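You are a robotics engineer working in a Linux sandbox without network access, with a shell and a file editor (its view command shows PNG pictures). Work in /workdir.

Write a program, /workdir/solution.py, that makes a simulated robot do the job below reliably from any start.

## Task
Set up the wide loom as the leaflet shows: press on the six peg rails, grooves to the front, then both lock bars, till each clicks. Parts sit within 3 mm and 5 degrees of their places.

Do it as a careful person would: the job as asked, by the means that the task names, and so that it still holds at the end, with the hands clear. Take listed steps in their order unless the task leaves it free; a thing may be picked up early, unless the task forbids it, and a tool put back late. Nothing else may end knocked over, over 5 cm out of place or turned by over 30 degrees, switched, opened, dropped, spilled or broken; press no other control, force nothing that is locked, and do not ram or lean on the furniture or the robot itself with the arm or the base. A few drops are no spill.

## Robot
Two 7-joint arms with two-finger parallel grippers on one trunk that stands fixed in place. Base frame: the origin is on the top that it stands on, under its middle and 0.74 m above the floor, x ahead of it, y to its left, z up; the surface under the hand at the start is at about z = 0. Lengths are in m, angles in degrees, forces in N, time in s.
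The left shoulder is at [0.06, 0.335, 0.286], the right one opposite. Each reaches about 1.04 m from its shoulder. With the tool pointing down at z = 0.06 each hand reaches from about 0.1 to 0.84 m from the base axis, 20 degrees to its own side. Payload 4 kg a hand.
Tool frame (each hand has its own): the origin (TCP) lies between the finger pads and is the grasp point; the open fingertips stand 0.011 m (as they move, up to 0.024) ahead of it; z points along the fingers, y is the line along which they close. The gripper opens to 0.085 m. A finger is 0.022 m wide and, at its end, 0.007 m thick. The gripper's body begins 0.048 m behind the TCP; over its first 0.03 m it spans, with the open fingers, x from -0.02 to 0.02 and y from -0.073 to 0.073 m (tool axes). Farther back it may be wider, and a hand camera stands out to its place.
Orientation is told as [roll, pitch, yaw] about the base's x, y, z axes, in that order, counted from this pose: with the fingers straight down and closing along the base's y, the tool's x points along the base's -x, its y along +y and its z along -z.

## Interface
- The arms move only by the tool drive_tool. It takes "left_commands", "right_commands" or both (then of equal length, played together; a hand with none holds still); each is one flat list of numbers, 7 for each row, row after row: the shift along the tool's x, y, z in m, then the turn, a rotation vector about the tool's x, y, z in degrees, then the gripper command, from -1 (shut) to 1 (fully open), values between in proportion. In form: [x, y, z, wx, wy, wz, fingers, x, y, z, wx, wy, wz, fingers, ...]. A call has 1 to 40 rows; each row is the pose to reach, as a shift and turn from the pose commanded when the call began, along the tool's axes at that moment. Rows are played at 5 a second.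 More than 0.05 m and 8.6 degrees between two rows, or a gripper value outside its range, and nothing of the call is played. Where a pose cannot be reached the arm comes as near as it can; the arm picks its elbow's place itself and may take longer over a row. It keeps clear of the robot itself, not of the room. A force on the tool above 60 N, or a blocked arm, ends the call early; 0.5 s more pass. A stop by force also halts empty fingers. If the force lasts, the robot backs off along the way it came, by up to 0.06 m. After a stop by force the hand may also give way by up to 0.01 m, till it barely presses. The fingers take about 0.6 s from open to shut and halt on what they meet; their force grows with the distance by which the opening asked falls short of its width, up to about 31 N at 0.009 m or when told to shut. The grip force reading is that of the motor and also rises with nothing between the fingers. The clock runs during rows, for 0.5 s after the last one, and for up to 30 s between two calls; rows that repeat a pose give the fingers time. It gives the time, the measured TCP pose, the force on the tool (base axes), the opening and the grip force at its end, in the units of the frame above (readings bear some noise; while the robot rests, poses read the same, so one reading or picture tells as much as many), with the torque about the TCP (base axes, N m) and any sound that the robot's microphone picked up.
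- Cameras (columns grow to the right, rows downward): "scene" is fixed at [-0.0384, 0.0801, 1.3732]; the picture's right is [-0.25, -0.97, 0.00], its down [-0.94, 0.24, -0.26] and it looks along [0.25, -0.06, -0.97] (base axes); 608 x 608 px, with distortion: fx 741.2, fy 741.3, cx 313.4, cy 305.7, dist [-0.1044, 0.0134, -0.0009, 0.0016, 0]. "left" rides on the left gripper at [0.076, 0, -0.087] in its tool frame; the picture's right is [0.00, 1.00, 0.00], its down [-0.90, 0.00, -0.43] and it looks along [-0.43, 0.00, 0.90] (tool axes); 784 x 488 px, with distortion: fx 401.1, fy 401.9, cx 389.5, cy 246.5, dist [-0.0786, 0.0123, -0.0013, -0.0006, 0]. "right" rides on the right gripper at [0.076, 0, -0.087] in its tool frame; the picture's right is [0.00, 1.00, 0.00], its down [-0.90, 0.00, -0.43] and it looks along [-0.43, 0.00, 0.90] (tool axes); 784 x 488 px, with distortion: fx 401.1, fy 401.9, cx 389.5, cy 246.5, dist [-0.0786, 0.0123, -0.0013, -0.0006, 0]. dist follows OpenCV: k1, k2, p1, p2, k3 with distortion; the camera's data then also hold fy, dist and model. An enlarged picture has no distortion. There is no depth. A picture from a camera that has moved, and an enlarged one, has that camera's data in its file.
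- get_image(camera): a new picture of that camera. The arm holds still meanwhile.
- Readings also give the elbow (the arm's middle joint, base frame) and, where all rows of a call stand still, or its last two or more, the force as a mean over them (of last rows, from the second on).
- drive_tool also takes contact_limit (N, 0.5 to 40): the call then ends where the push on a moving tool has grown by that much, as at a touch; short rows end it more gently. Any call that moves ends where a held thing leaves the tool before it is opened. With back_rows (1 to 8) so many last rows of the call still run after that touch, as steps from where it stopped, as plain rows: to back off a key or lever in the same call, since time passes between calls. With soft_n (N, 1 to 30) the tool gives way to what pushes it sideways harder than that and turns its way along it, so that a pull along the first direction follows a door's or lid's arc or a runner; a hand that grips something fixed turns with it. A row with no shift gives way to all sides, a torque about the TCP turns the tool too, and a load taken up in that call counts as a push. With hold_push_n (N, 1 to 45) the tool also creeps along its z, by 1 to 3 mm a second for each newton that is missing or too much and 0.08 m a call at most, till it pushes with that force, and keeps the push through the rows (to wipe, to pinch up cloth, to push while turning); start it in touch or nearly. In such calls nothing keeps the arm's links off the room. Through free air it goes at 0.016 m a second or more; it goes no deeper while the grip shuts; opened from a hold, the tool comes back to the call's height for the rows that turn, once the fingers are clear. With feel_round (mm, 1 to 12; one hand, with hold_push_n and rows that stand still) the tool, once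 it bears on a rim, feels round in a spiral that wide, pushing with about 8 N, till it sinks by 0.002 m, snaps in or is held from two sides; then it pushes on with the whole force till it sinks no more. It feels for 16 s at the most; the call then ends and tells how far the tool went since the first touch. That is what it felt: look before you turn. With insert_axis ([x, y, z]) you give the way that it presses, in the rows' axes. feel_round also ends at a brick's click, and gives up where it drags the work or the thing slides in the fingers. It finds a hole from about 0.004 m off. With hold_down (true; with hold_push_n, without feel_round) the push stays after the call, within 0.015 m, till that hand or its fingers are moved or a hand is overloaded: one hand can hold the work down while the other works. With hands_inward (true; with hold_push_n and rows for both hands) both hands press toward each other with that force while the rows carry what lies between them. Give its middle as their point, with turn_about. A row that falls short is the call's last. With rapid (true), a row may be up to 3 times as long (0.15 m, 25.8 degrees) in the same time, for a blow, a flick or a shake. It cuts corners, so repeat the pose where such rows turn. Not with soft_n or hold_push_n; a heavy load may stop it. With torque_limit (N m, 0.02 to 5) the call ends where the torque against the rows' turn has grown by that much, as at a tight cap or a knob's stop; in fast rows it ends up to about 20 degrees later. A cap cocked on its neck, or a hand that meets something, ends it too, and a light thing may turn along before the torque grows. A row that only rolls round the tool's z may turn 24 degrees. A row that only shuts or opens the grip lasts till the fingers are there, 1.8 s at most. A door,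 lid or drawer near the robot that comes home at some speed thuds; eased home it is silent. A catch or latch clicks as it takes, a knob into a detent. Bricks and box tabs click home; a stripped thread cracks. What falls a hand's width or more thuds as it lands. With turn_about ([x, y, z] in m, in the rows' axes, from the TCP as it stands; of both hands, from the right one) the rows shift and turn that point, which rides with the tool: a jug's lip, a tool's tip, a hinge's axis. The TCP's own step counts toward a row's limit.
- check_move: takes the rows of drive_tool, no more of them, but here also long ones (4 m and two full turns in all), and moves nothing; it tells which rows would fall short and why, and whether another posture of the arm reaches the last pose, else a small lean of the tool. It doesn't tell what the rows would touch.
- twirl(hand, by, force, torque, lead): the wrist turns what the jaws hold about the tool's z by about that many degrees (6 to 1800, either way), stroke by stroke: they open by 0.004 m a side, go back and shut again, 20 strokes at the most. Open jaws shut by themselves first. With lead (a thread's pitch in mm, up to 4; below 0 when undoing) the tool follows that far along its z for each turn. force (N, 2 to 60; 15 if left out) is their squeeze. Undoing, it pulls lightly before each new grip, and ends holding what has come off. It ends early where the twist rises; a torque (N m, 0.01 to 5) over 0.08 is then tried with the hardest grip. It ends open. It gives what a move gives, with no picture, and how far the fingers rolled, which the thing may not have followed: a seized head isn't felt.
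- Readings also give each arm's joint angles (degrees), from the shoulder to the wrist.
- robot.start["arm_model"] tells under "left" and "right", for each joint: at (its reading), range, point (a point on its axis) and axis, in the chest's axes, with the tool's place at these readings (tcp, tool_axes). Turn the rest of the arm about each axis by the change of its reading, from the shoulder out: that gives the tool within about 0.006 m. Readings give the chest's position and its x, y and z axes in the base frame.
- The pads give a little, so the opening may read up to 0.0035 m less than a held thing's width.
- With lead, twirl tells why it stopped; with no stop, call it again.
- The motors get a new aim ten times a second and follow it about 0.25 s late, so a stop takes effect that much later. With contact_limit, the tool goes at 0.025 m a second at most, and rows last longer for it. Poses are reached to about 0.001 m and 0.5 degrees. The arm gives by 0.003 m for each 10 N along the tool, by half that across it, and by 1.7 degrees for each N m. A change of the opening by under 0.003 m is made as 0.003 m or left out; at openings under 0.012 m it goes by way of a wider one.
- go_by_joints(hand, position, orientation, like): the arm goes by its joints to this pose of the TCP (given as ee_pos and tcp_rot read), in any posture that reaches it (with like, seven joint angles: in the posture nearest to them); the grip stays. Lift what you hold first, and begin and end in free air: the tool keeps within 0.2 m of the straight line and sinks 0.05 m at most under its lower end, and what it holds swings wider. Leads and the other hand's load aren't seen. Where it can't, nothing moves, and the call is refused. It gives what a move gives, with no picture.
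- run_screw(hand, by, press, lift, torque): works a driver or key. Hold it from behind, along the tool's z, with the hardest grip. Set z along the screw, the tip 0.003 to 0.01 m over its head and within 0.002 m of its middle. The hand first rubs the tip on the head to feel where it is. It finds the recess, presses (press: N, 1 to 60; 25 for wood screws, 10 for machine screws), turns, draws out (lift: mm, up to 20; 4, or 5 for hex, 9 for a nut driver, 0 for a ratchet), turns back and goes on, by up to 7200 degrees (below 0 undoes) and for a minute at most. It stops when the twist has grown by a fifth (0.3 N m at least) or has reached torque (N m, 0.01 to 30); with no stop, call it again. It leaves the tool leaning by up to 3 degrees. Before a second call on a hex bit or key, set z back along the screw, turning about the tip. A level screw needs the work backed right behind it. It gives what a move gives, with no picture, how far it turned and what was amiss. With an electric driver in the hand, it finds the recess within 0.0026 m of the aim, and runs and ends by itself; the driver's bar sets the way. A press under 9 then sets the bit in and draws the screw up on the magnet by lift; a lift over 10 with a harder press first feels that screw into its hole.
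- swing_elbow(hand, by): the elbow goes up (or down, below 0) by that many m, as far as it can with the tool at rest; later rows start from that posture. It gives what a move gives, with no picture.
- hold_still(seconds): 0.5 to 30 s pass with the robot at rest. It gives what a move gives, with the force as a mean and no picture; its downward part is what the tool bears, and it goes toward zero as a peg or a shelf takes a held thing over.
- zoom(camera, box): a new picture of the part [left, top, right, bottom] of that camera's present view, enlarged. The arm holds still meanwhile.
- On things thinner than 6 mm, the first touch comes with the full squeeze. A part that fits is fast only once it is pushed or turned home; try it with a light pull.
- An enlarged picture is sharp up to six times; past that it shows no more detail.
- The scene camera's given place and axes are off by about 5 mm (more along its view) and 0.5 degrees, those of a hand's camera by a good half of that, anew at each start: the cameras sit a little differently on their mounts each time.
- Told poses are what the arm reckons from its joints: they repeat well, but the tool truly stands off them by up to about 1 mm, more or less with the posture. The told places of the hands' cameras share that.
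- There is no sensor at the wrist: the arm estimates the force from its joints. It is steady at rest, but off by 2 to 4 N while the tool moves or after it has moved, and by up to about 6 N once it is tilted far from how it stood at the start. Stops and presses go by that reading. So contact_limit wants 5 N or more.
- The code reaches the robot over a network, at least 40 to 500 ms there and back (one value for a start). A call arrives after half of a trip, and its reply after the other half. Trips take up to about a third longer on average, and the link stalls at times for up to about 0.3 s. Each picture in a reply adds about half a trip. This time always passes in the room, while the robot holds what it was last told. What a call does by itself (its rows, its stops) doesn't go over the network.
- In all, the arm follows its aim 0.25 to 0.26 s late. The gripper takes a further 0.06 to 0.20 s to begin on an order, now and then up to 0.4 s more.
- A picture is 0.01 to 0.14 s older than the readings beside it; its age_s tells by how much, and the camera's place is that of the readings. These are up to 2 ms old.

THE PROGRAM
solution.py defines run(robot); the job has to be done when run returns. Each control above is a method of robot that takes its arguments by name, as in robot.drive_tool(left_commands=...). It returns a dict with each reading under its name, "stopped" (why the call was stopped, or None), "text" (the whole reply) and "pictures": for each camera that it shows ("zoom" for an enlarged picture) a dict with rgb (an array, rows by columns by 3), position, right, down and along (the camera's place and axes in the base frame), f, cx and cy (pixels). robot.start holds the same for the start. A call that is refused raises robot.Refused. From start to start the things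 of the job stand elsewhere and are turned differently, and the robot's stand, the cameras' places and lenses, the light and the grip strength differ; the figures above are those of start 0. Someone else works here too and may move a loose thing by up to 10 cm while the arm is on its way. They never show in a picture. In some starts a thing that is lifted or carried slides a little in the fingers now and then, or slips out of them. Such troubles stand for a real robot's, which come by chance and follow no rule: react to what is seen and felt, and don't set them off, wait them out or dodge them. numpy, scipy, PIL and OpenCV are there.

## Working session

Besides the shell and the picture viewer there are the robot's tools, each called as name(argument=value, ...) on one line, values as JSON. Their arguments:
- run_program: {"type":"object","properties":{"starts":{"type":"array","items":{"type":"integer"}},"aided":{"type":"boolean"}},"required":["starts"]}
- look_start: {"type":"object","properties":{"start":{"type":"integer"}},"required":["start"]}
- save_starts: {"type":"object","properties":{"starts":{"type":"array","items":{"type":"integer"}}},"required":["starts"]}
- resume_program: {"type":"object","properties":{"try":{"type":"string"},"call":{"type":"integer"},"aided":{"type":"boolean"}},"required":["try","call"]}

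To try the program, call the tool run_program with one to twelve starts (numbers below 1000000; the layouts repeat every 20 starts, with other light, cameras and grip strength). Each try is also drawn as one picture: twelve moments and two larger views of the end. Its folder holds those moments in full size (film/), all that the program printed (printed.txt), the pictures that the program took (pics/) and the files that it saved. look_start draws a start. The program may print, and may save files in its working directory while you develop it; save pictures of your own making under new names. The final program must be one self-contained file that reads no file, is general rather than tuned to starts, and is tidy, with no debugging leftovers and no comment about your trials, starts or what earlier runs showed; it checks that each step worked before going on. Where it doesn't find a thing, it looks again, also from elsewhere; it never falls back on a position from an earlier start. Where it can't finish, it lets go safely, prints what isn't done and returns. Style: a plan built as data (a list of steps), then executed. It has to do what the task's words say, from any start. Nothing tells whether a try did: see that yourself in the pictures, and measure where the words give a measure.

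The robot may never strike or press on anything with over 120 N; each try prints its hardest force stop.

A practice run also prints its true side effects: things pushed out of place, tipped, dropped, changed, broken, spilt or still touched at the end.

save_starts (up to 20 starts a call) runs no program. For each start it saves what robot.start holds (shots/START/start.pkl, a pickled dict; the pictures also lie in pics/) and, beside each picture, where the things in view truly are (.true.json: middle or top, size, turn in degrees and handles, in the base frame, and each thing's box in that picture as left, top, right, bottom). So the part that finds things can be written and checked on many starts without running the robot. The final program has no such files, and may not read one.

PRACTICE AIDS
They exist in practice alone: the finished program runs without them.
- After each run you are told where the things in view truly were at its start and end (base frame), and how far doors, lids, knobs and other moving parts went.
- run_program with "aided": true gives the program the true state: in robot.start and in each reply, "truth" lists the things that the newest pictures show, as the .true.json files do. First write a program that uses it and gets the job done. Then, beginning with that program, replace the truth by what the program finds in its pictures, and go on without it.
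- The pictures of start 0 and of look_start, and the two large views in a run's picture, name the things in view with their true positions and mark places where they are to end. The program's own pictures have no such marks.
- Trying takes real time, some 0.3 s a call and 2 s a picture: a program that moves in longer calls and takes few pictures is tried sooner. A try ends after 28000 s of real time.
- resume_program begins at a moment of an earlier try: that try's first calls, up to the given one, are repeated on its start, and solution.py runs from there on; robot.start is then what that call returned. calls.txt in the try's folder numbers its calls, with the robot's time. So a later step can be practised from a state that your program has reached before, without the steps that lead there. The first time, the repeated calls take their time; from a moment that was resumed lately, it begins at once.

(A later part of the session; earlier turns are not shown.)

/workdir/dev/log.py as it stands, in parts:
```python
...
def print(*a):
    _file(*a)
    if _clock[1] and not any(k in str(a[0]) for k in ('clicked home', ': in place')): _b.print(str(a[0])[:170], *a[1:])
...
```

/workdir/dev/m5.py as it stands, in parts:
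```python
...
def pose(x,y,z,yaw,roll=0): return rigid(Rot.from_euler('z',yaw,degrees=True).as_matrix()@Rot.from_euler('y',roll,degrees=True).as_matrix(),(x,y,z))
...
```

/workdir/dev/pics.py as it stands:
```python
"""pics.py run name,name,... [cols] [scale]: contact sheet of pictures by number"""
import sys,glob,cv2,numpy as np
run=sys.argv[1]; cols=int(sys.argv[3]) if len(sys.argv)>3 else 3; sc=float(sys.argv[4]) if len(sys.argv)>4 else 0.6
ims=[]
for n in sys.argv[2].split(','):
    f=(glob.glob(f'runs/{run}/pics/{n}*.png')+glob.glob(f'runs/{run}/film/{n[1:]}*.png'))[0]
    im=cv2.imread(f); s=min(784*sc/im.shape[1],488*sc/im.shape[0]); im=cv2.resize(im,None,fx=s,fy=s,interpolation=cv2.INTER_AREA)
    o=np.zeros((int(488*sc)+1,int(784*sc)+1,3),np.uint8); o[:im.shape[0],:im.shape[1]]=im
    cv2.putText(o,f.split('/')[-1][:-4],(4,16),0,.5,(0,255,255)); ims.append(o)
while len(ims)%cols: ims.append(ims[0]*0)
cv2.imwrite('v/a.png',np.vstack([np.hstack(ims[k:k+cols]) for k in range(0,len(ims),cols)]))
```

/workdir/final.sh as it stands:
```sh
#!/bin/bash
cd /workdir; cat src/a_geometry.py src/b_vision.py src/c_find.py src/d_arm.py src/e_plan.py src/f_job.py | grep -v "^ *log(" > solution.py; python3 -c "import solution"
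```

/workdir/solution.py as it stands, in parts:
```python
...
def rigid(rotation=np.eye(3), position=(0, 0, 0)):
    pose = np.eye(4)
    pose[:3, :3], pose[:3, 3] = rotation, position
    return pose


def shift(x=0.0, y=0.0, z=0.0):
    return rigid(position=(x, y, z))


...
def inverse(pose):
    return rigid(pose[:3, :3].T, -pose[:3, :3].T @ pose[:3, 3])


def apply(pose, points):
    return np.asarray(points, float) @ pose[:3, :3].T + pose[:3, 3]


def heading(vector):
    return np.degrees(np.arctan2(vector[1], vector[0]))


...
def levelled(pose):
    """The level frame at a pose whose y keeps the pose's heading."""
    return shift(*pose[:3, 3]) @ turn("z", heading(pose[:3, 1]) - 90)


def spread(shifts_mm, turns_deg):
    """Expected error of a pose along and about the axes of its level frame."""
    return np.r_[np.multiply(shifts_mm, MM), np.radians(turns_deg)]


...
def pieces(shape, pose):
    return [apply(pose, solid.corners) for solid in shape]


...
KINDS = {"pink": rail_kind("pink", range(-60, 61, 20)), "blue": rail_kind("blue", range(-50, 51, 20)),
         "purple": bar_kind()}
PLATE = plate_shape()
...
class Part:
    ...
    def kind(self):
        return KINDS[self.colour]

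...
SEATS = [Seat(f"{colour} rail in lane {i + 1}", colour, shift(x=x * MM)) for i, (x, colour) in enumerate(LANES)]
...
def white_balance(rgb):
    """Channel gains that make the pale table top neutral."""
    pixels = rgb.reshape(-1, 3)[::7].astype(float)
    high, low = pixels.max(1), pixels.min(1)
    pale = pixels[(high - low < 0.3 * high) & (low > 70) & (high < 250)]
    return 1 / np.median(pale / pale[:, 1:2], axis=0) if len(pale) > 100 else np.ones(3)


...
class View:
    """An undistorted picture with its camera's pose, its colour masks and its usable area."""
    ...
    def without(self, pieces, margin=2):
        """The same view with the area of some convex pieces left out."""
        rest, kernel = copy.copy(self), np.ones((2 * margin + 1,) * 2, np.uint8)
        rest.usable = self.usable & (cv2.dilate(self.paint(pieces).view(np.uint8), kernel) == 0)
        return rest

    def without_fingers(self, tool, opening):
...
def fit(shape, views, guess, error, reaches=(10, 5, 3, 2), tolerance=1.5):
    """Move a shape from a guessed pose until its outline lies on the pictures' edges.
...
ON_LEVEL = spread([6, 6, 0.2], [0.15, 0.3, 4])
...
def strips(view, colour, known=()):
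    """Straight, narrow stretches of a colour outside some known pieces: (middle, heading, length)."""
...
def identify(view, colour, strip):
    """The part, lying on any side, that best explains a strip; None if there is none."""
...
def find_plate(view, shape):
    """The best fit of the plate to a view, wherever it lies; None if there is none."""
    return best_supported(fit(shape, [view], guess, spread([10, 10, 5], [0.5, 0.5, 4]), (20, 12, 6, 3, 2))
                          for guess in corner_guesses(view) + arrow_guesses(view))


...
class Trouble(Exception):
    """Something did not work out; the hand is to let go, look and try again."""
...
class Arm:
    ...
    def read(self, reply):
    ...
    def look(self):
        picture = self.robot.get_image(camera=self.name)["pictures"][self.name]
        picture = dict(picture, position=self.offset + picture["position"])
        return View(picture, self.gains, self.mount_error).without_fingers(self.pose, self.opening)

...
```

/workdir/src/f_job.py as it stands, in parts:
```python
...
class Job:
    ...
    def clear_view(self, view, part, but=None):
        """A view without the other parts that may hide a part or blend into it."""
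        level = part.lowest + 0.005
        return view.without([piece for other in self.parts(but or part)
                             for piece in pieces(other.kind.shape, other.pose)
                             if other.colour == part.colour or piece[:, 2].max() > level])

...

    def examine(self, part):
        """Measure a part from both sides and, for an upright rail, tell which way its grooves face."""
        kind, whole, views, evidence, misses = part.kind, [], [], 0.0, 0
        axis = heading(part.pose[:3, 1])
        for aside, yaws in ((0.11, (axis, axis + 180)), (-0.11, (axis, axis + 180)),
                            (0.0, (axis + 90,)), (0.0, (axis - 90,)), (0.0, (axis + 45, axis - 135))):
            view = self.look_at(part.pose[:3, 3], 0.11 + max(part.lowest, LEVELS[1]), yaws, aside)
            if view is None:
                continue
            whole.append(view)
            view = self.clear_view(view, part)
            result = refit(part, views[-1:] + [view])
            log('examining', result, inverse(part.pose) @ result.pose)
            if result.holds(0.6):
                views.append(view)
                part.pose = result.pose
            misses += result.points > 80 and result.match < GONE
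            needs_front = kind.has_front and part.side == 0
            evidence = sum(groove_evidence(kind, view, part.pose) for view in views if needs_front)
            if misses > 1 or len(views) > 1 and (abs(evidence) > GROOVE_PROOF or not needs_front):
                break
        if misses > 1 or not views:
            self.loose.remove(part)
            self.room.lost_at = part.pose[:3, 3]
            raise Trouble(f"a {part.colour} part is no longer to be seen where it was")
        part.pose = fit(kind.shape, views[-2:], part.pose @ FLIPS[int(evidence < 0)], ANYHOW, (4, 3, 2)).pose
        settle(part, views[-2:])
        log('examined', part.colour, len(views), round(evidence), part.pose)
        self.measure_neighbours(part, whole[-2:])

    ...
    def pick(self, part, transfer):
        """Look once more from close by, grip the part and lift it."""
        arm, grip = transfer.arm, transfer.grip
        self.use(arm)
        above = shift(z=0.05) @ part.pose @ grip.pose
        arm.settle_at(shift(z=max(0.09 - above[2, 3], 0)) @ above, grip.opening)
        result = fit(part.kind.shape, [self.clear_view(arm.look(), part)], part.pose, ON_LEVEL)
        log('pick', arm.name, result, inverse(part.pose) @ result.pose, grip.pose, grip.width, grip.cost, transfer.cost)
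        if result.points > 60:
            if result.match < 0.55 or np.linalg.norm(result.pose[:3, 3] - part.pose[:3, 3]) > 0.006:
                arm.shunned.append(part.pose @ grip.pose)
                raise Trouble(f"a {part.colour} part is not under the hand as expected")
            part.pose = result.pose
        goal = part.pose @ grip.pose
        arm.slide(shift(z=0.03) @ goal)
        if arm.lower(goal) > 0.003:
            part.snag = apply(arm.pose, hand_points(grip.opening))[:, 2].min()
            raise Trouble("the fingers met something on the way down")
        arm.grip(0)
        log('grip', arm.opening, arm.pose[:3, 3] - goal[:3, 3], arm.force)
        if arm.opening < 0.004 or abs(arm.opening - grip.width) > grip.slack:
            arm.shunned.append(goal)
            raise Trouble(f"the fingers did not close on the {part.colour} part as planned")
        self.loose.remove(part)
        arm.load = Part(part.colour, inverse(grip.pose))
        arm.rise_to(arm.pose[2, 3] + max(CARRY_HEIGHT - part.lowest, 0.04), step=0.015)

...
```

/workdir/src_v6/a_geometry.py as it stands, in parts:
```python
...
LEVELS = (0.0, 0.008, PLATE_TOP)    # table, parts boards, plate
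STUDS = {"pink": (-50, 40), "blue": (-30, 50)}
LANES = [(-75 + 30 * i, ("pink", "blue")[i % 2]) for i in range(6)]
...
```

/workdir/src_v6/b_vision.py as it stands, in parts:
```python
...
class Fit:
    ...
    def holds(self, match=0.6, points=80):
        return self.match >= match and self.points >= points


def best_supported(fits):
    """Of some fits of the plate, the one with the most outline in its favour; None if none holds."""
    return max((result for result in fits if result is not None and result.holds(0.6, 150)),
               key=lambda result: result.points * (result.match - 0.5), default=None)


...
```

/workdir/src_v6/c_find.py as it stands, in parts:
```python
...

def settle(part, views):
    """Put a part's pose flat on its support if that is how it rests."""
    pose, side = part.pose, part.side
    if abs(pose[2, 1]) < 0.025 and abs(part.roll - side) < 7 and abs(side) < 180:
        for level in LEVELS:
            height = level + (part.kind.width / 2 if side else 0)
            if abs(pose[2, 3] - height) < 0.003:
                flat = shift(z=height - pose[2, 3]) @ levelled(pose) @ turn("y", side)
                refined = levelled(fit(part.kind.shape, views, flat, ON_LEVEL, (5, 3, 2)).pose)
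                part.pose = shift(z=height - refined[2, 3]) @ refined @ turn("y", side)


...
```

View /workdir/v/a.png

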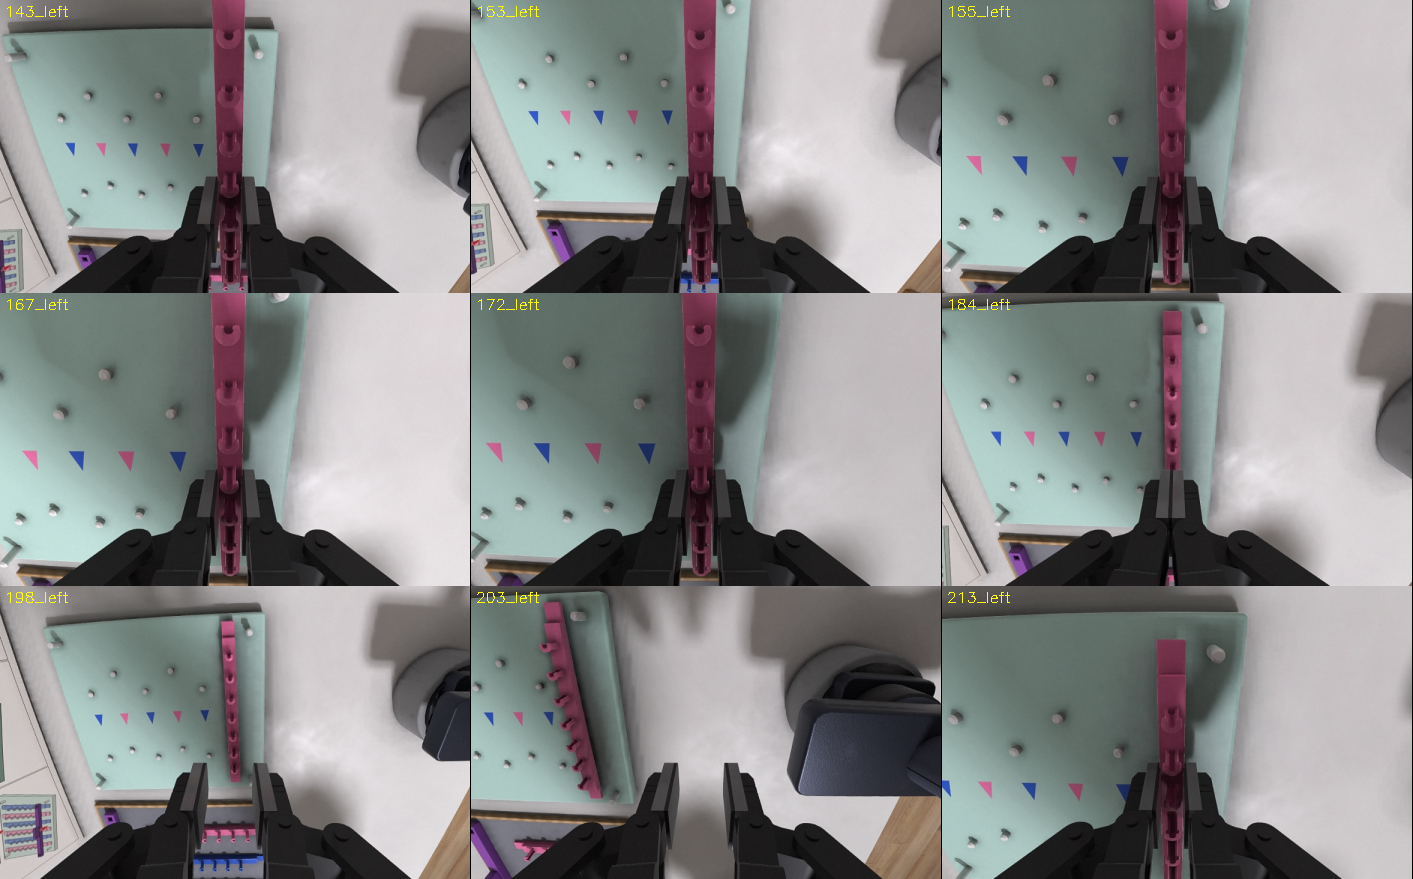

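```bash
cd /workdir && cat runs/038_start413/pics/143_left.json | head -c 700; echo; ls dev; python3 dev/pics.py 038_start413 104,117,126,128,136,143,145,147,149 3 0.6
```

```text
{"position": [0.24, -0.0777, 0.217], "right": [-0.9991, -0.0436, 0.002], "down": [-0.0384, 0.9019, 0.43], "along": [-0.0205, 0.4296, -0.9028], "f": 401.1, "cx": 389.5, "cy": 246.5, "fy": 401.9, "dist": [-0.0786, 0.0123, -0.0013, -0.0006, 0], "model": "radial", "age_s": 0.039}
base.py
bright.py
burn.py
burn2.py
burn3.py
burn4.py
cam.py
dbg.py
drop.py
ed.py
exp1.py
exp_finger.py
exp_ik.py
exp_shed.py
exp_wiggle.py
expo.py
kin.py
log.py
m1.py
m2.py
m3.py
m4.py
m5.py
peek.py
pics.py
plan.py
sheet.py
show.sh
sol_ctx3.py
sol_v5.py
t1.py
t2.py
t3.py
t4.py
t5.py
t6.py
t7.py
t8.py
t9.py
vis0.py
weak.py
```

View /workdir/v/a.png

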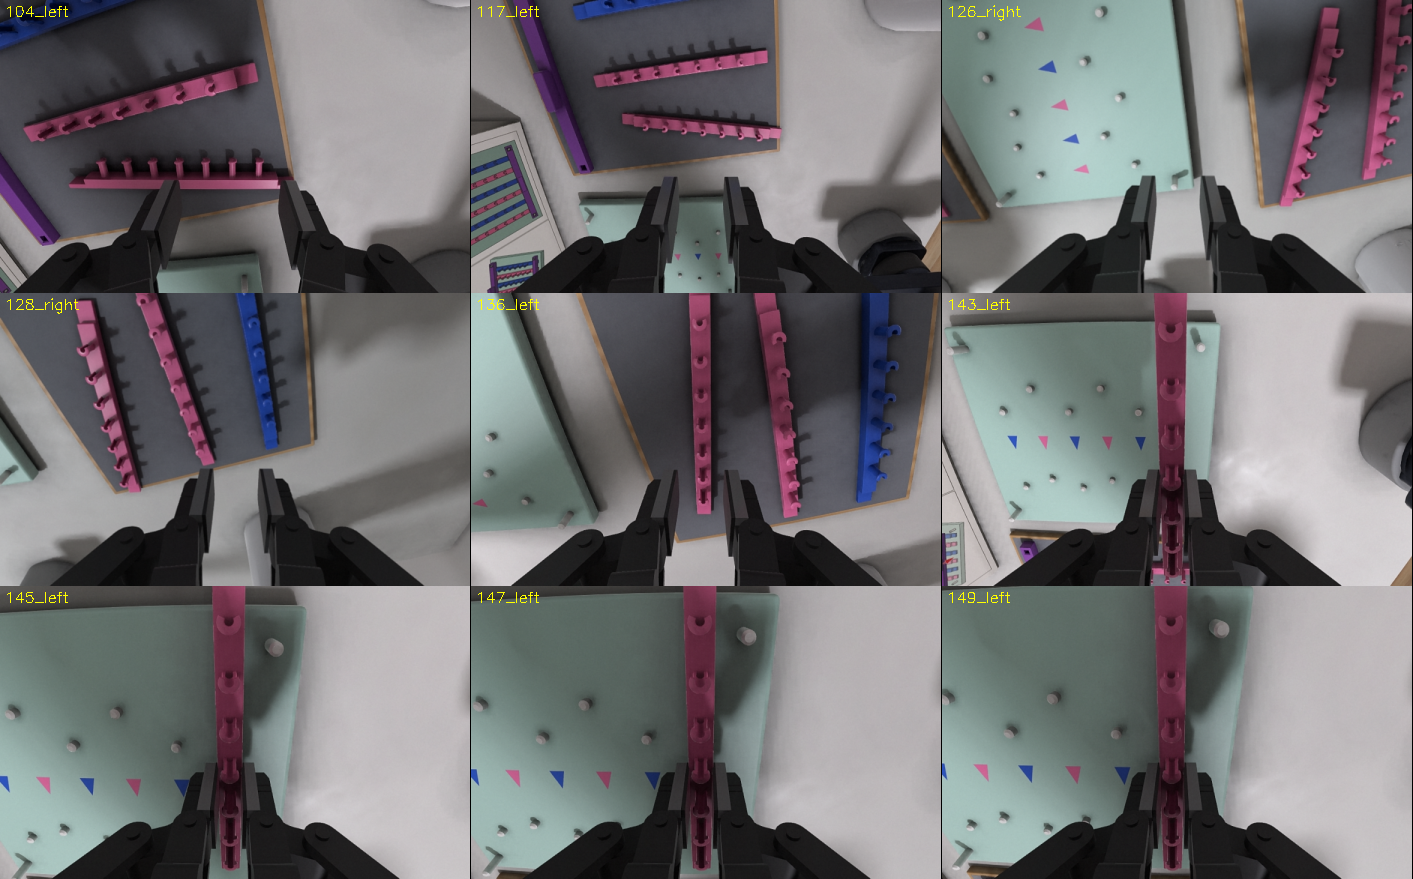

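```bash
cd /workdir && cat > dev/u1.py <<'E'
import sys, json, glob, numpy as np, cv2
sys.path.insert(0,'/workdir')
from solution import *
run='runs/038_start413/pics/'
def load(n):
    f=glob.glob(run+f'{n}_*.png')[0]; cam=f.split('_')[-1][:-4]
    d=json.load(open(f[:-4]+'.json')); d['rgb']=cv2.imread(f)[...,::-1].copy()
    g=white_balance(cv2.imread(run+f'000_{cam}.png')[...,::-1])
    return View(d,g)
def fmt(p): return np.round(p[:3,3]*1e3,1), round(heading(p[:3,1]),1), round(np.degrees(np.arcsin(p[2,1])),1)
for n in ('117','126','128','136'):
    v=load(n)
    for s in strips(v,'pink'):
        p=identify(v,'pink',s)
        if p: print(n, fmt(p.pose))
# rail on plate
for n in ('184','198','203','205'):
    v=load(n); pl=find_plate(v,PLATE)
    if pl is None: print(n,'no plate'); continue
    for al in (-0.02,-0.01,0,0.01,0.02):
        r=fit(KINDS['pink'].shape,[v],pl.pose@SEATS[0].pose@shift(y=al),spread([3,3,3],[2,3,2]))
        print(n,al,fmt(inverse(pl.pose@SEATS[0].pose)@r.pose),round(r.match,2),round(r.misfit,2),r.points)
E
python3 dev/u1.py
```

```text
117 (array([ 260.2, -183.7,   12.5]), np.float64(-6.1), np.float64(1.0))
117 (array([ 284.5, -244.9,   12.6]), np.float64(7.9), np.float64(-0.2))
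126 (array([ 258.3, -180.8,   12.3]), np.float64(-4.8), np.float64(1.5))
126 (array([ 282.3, -243.7,   10.3]), np.float64(7.8), np.float64(-0.2))
128 (array([ 258.2, -182.5,   11.1]), np.float64(-6.1), np.float64(1.1))
128 (array([ 282.7, -243.4,   10.4]), np.float64(8.0), np.float64(0.2))
136 (array([ 283.2, -243.1,   12.7]), np.float64(7.9), np.float64(-0.2))
136 (array([ 295.1, -186.9,   13.6]), np.float64(-5.0), np.float64(0.6))
184 -0.02 (array([  0.2, -20. ,   1.7]), np.float64(90.0), np.float64(1.1)) 0.69 0.77 315
184 -0.01 (array([  0.2, -10.1,   2. ]), np.float64(90.0), np.float64(0.3)) 0.67 0.8 324
184 0 (array([ 0.2, -0.9,  2. ]), np.float64(90.0), np.float64(-0.1)) 0.68 0.79 311
184 0.01 (array([0.3, 8.1, 2.1]), np.float64(90.0), np.float64(-0.4)) 0.65 0.87 300
184 0.02 (array([ 0.2, 18.9,  2.1]), np.float64(90.0), np.float64(-0.8)) 0.6 0.96 287
198 -0.02 (array([  0.2, -17.4,   1.1]), np.float64(90.0), np.float64(0.6)) 0.86 0.4 248
198 -0.01 (array([ 0.1, -3.9,  2.2]), np.float64(90.1), np.float64(1.4)) 1.0 0.08 239
198 0 (array([ 0.2, -0.9,  0.3]), np.float64(90.1), np.float64(0.1)) 0.98 0.14 233
198 0.01 (array([ 0.3,  6.1, -3.7]), np.float64(90.0), np.float64(-3.2)) 0.96 0.23 223
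198 0.02 (array([ 0.1, 19.4,  0.6]), np.float64(90.2), np.float64(-0.2)) 0.85 0.43 221
203 -0.02 (array([  0.7, -23.3,   3.7]), np.float64(90.5), np.float64(0.7)) 0.8 0.58 362
203 -0.01 (array([  3.2, -10. ,   0.6]), np.float64(90.7), np.float64(1.2)) 0.46 1.3 322
203 0 (array([-0.2, -4.1,  5.2]), np.float64(90.0), np.float64(-0.3)) 0.98 0.18 370
203 0.01 (array([ 3.6,  9.1, -0.2]), np.float64(90.1), np.float64(0.2)) 0.3 1.71 299
203 0.02 (array([ 1. , 17.2,  3.2]), np.float64(90.4), np.float64(0.6)) 0.78 0.63 343
205 -0.02 (array([  0.2, -20.2,   1.8]), np.float64(90.0), np.float64(0.8)) 0.81 0.52 334
205 -0.01 (array([  0.2, -10.2,   2.2]), np.float64(90.0), np.float64(0.1)) 0.91 0.28 320
205 0 (array([ 0.2, -1.6,  2.9]), np.float64(90.1), np.float64(-0.0)) 0.98 0.12 308
205 0.01 (array([ 0.3,  7.1, -0.2]), np.float64(90.0), np.float64(-2.7)) 0.96 0.3 299
205 0.02 (array([ 0.2, 15.9,  1.7]), np.float64(90.1), np.float64(-1.5)) 0.87 0.41 291
```

```bash
cd /workdir && cat > dev/u2.py <<'E'
import sys, json, glob, numpy as np, cv2, os
sys.path.insert(0,'/workdir')
from solution import *
CAM=rigid(np.c_[[0,1,0],[-0.9026,0,-0.4305],[-0.4305,0,0.9026]],(0.076,0,-0.087))
def sup(r): return r.points*(r.match-0.5)
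def one(run):
    out=[]
    calls=[l.split() for l in open(run+'/calls.txt')]
    for f in sorted(glob.glob(run+'/pics/*_left.png')+glob.glob(run+'/pics/*_right.png')):
        cam=f.split('_')[-1][:-4]
        d=json.load(open(f[:-4]+'.json'))
        l,_,r=np.linalg.svd(np.c_[d['right'],d['down'],d['along']]); tool=rigid(l@r,d['position'])@inverse(CAM)
        if not 0.075<tool[2,3]<0.105: continue
        d['rgb']=cv2.imread(f)[...,::-1].copy()
        v=View(d,white_balance(cv2.imread(run+f'/pics/000_{cam}.png')[...,::-1])).without_fingers(tool,0.024)
        found=[p for c in KINDS for s in strips(v,c) if (p:=identify(v,c,s))]
        for p in found:
            rel=apply(inverse(p.pose),tool[:3,3]+0.0)
            flat=apply(inverse(levelled(p.pose)),tool[:3,3])
            if abs(flat[0])>0.025 or abs(flat[1])>0.07 or p.lowest>0.02: continue
            clear=v.without([q for o in found if o is not p for q in pieces(o.kind.shape,o.pose)])
            base=fit(p.kind.shape,[clear],p.pose,ON_LEVEL)
            al=[fit(p.kind.shape,[clear],base.pose@shift(y=a),ON_LEVEL,(5,3,2)) for a in (-.06,-.04,-.02,.02,.04,.06)]
            out.append((os.path.basename(run),os.path.basename(f),p.colour,p.side,round(base.match,2),round(sup(base)),[round(sup(a)) for a in al],[round(a.match,2) for a in al]))
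    return out
if __name__=='__main__':
    import multiprocessing as mp, pickle
    runs=sorted(glob.glob('runs/037_*')+glob.glob('runs/038_*')+glob.glob('runs/034_*'))
    with mp.Pool(2) as pool: res=[x for o in pool.map(one,runs,1) for x in o]
    pickle.dump(res,open('v/u2.pkl','wb'))
    ratio=np.array([max(r[6])/max(r[5],1) for r in res])
    print(len(res),np.percentile(ratio,[0,10,50,90,95,99,100]).round(2))
    for r,q in zip(res,ratio):
        if q>0.97: print(round(q,2),*r[:7])
E
OMP_NUM_THREADS=1 timeout 570 python3 dev/u2.py
```

```text
243 [0.23 0.64 0.7  0.79 0.8  0.96 1.3 ]
1.3 034_start239 286_left.png pink 0 0.69 74 [-14, 30, 56, 96, 71, 46]
1.25 034_start239 319_right.png pink 0 0.76 79 [78, 99, 98, 49, 7, -25]
1.03 037_start400 339_right.png purple 180 0.66 65 [15, 22, 67, 45, 29, 42]
```

```bash
cd /workdir && python3 - <<'E'
def sub(p,old,new):
    s=open(p).read(); assert s.count(old)==1,(p,old); open(p,'w').write(s.replace(old,new))
sub('src/b_vision.py','''        return self.match >= match and self.points >= points
''','''        return self.match >= match and self.points >= points

    @property
    def support(self):
        """How much more of the outline speaks for the pose than against it."""
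        return self.points * (self.match - 0.5)
''')
sub('src/b_vision.py','''"""Of some fits of the plate, the one with the most outline in its favour; None if none holds."""''','''"""Of some fits of the plate, the one with the most support; None if none holds."""''')
sub('src/b_vision.py','key=lambda result: result.points * (result.match - 0.5), default=None)','key=lambda result: result.support, default=None)')
sub('src/a_geometry.py','''STUDS = {''','''PEG_SPACING = 0.020
STUDS = {''')
sub('src/c_find.py','''def settle(part, views):''','''def lies_further_along(kind, view, result):
    """Whether a part fits clearly better whole peg spacings along itself, where it looks much the same."""
    others = (fit(kind.shape, [view], result.pose @ shift(y=pegs * PEG_SPACING), ON_LEVEL, (8, 5, 3, 2))
              for pegs in range(-4, 5) if pegs)
    return any(other.holds(0.7) and other.support > 1.1 * result.support + 5 for other in others)


def settle(part, views):''')
sub('src/f_job.py','''        if misses > 1 or not views:
            self.loose.remove(part)
            self.room.lost_at = part.pose[:3, 3]
            raise Trouble(f"a {part.colour} part is no longer to be seen where it was")
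''','''        if misses > 1 or not views:
            raise self.lose(part)
''')
sub('src/f_job.py','''    def examine(self, part):''','''    def lose(self, part):
        """Strike off a part so that it is looked for afresh; returns the trouble to raise."""
        self.loose.remove(part)
        self.room.lost_at = part.pose[:3, 3]
        return Trouble(f"a {part.colour} part is no longer to be seen where it was")

    def examine(self, part):''')
sub('src/f_job.py','''        result = fit(part.kind.shape, [self.clear_view(arm.look(), part)], part.pose, ON_LEVEL)
''','''        view = self.clear_view(arm.look(), part)
        result = fit(part.kind.shape, [view], part.pose, ON_LEVEL)
''')
sub('src/f_job.py','''        if result.points > 60:
            if result.match < 0.55 or np''','''        if result.points > 60:
            if lies_further_along(part.kind, view, result):
                raise self.lose(part)
            if result.match < 0.55 or np''')
E
./final.sh && cat > dev/u3.py <<'E'
import sys, json, glob, numpy as np, cv2, os, time
sys.path.insert(0,'/workdir')
from solution import *
CAM=rigid(np.c_[[0,1,0],[-0.9026,0,-0.4305],[-0.4305,0,0.9026]],(0.076,0,-0.087))
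def one(run):
    out=[]
    for f in sorted(glob.glob(run+'/pics/*_left.png')+glob.glob(run+'/pics/*_right.png')):
        cam=f.split('_')[-1][:-4]
        d=json.load(open(f[:-4]+'.json'))
        l,_,r=np.linalg.svd(np.c_[d['right'],d['down'],d['along']]); tool=rigid(l@r,d['position'])@inverse(CAM)
        if not 0.075<tool[2,3]<0.105: continue
        d['rgb']=cv2.imread(f)[...,::-1].copy()
        v=View(d,white_balance(cv2.imread(run+f'/pics/000_{cam}.png')[...,::-1])).without_fingers(tool,0.024)
        found=[p for c in KINDS for s in strips(v,c) if (p:=identify(v,c,s))]
        for p in found:
            flat=apply(inverse(levelled(p.pose)),tool[:3,3])
            if abs(flat[0])>0.025 or abs(flat[1])>0.07 or p.lowest>0.02: continue
            clear=v.without([q for o in found if o is not p for q in pieces(o.kind.shape,o.pose)])
            row=[]
            for a in (0,0.022,-0.037):
                base=fit(p.kind.shape,[clear],p.pose@shift(y=a),ON_LEVEL)
                t=time.process_time(); row.append(lies_further_along(p.kind,clear,base)); t=time.process_time()-t
            out.append((os.path.basename(run),os.path.basename(f),p.colour,p.side,row,round(t,2)))
    return out
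if __name__=='__main__':
    import multiprocessing as mp
    runs=sorted(glob.glob('runs/037_*')+glob.glob('runs/038_*'))
    with mp.Pool(2) as pool: res=[x for o in pool.map(one,runs,1) for x in o]
    for c in KINDS:
        a=np.array([r[4] for r in res if r[2]==c]); print(c,len(a),'flagged at 0/+22/-37 mm:',a.sum(0))
    print('time',np.mean([r[5] for r in res]))
    for r in res:
        if r[4][0] or r[:2]==('038_start413','136_left.png'): print(r)
E
OMP_NUM_THREADS=1 timeout 570 python3 dev/u3.py
```

```text
pink 64 flagged at 0/+22/-37 mm: [ 0 64 64]
blue 67 flagged at 0/+22/-37 mm: [ 0 67 67]
purple 55 flagged at 0/+22/-37 mm: [ 0 51 50]
time 0.0995161290322581
('038_start413', '136_left.png', 'pink', 0, [False, True, True], 0.11)
```

```bash
cd /workdir && grep -c "log(" solution.py; awk 'length>120' solution.py | wc -l; md5sum solution.py; cp solution.py final_v3.py; diff final_v2.py solution.py
```

```text
0
0
a8592f627a43f9c2b52088b6ccda8b12  solution.py
121a122
> PEG_SPACING = 0.020
436a438,442
>     @property
>     def support(self):
>         """How much more of the outline speaks for the pose than against it."""
>         return self.points * (self.match - 0.5)
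> 
439c445
<     """Of some fits of the plate, the one with the most outline in its favour; None if none holds."""
---
>     """Of some fits of the plate, the one with the most support; None if none holds."""
441c447
<                key=lambda result: result.points * (result.match - 0.5), default=None)
---
>                key=lambda result: result.support, default=None)
546a553,559
> def lies_further_along(kind, view, result):
>     """Whether a part fits clearly better whole peg spacings along itself, where it looks much the same."""
>     others = (fit(kind.shape, [view], result.pose @ shift(y=pegs * PEG_SPACING), ON_LEVEL, (8, 5, 3, 2))
>               for pegs in range(-4, 5) if pegs)
>     return any(other.holds(0.7) and other.support > 1.1 * result.support + 5 for other in others)
> 
> 
1307a1321,1326
>     def lose(self, part):
>         """Strike off a part so that it is looked for afresh; returns the trouble to raise."""
>         self.loose.remove(part)
>         self.room.lost_at = part.pose[:3, 3]
>         return Trouble(f"a {part.colour} part is no longer to be seen where it was")
> 
1329,1331c1348
<             self.loose.remove(part)
<             self.room.lost_at = part.pose[:3, 3]
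<             raise Trouble(f"a {part.colour} part is no longer to be seen where it was")
---
>             raise self.lose(part)
1373c1390,1391
<         result = fit(part.kind.shape, [self.clear_view(arm.look(), part)], part.pose, ON_LEVEL)
---
>         view = self.clear_view(arm.look(), part)
>         result = fit(part.kind.shape, [view], part.pose, ON_LEVEL)
1374a1393,1394
>             if lies_further_along(part.kind, view, result):
>                 raise self.lose(part)
```

run_program(starts=[413])

```text
start 413: the program ran to its end; ended at 743 s after 348 calls; force stops 0; side effects: none; picture: runs/039_start413/film.png
truly, at the start (base frame, m): wide loom plate middle [0.311, 0.023, 0.017], turned 2.0 degrees; pink peg rail middle [0.275, 0.201, 0.019], turned -89.0 degrees; blue peg rail middle [0.272, 0.331, 0.019], turned -89.0 degrees; pink peg rail middle [0.283, -0.243, 0.019], turned -82.0 degrees; blue peg rail middle [0.274, 0.266, 0.019], turned -89.0 degrees; pink peg rail middle [0.269, -0.163, 0.014], turned -93.0 degrees; blue peg rail middle [0.292, -0.307, 0.019], turned -82.0 degrees; purple lock bar middle [0.407, 0.269, 0.021], turned -89.0 degrees; purple lock bar middle [0.414, -0.224, 0.021], turned -82.0 degrees; wide loom leaflet middle [0.57, 0.025, 0.133], turned -90.0 degrees; right rail board middle [0.31, -0.239, 0.004], turned -82.0 degrees; left rail board middle [0.302, 0.267, 0.004], turned -89.0 degrees
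truly, at the end (base frame, m): wide loom plate middle [0.309, 0.025, 0.017], turned 2.0 degrees; pink peg rail middle [0.354, 0.026, 0.027], turned 2.0 degrees; blue peg rail middle [0.324, 0.025, 0.027], turned 2.0 degrees; pink peg rail middle [0.294, 0.024, 0.027], turned 2.0 degrees; blue peg rail middle [0.384, 0.027, 0.027], turned 2.0 degrees; pink peg rail middle [0.234, 0.022, 0.027], turned 2.0 degrees; blue peg rail middle [0.264, 0.023, 0.027], turned 2.0 degrees; purple lock bar middle [0.306, 0.108, 0.033], turned 2.0 degrees; purple lock bar middle [0.312, -0.058, 0.033], turned -178.0 degrees; yellow tie-dyed t-shirt middle [0.256, 0.571, 0.034], its own corners (two of the hem, then the upper outer ends) [[0.335, 0.579, 0.002], [0.264, 0.568, 0.001], [0.207, 0.669, 0.001], [0.31, 0.495, 0.001]], the middle of its top edge [0.168, 0.595, 0.008], 20% lying open; right rail board middle [0.31, -0.239, 0.004], turned -82.0 degrees
standing up a pink part
pink rail in lane 1: clicked home
pink rail in lane 3: clicked home
pink rail in lane 5: clicked home
press on the blue rail in lane 2: a blue part is no longer to be seen where it was
blue rail in lane 2: clicked home
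blue rail in lane 4: clicked home
blue rail in lane 6: clicked home
front lock bar: clicked home
back lock bar: clicked home
pink rail in lane 1: in place (0.4 mm, 0.2 degrees off)
blue rail in lane 2: in place (0.3 mm, 0.1 degrees off)
pink rail in lane 3: in place (0.2 mm, 0.1 degrees off)
blue rail in lane 4: in place (0.2 mm, 0.3 degrees off)
pink rail in lane 5: in place (0.2 mm, 0.2 degrees off)
blue rail in lane 6: in place (0.2 mm, 0.1 degrees off)
front lock bar: in place (0.1 mm, 0.2 degrees off)
back lock bar: in place (0.1 mm, 0.8 degrees off)
The loom is set up.
```

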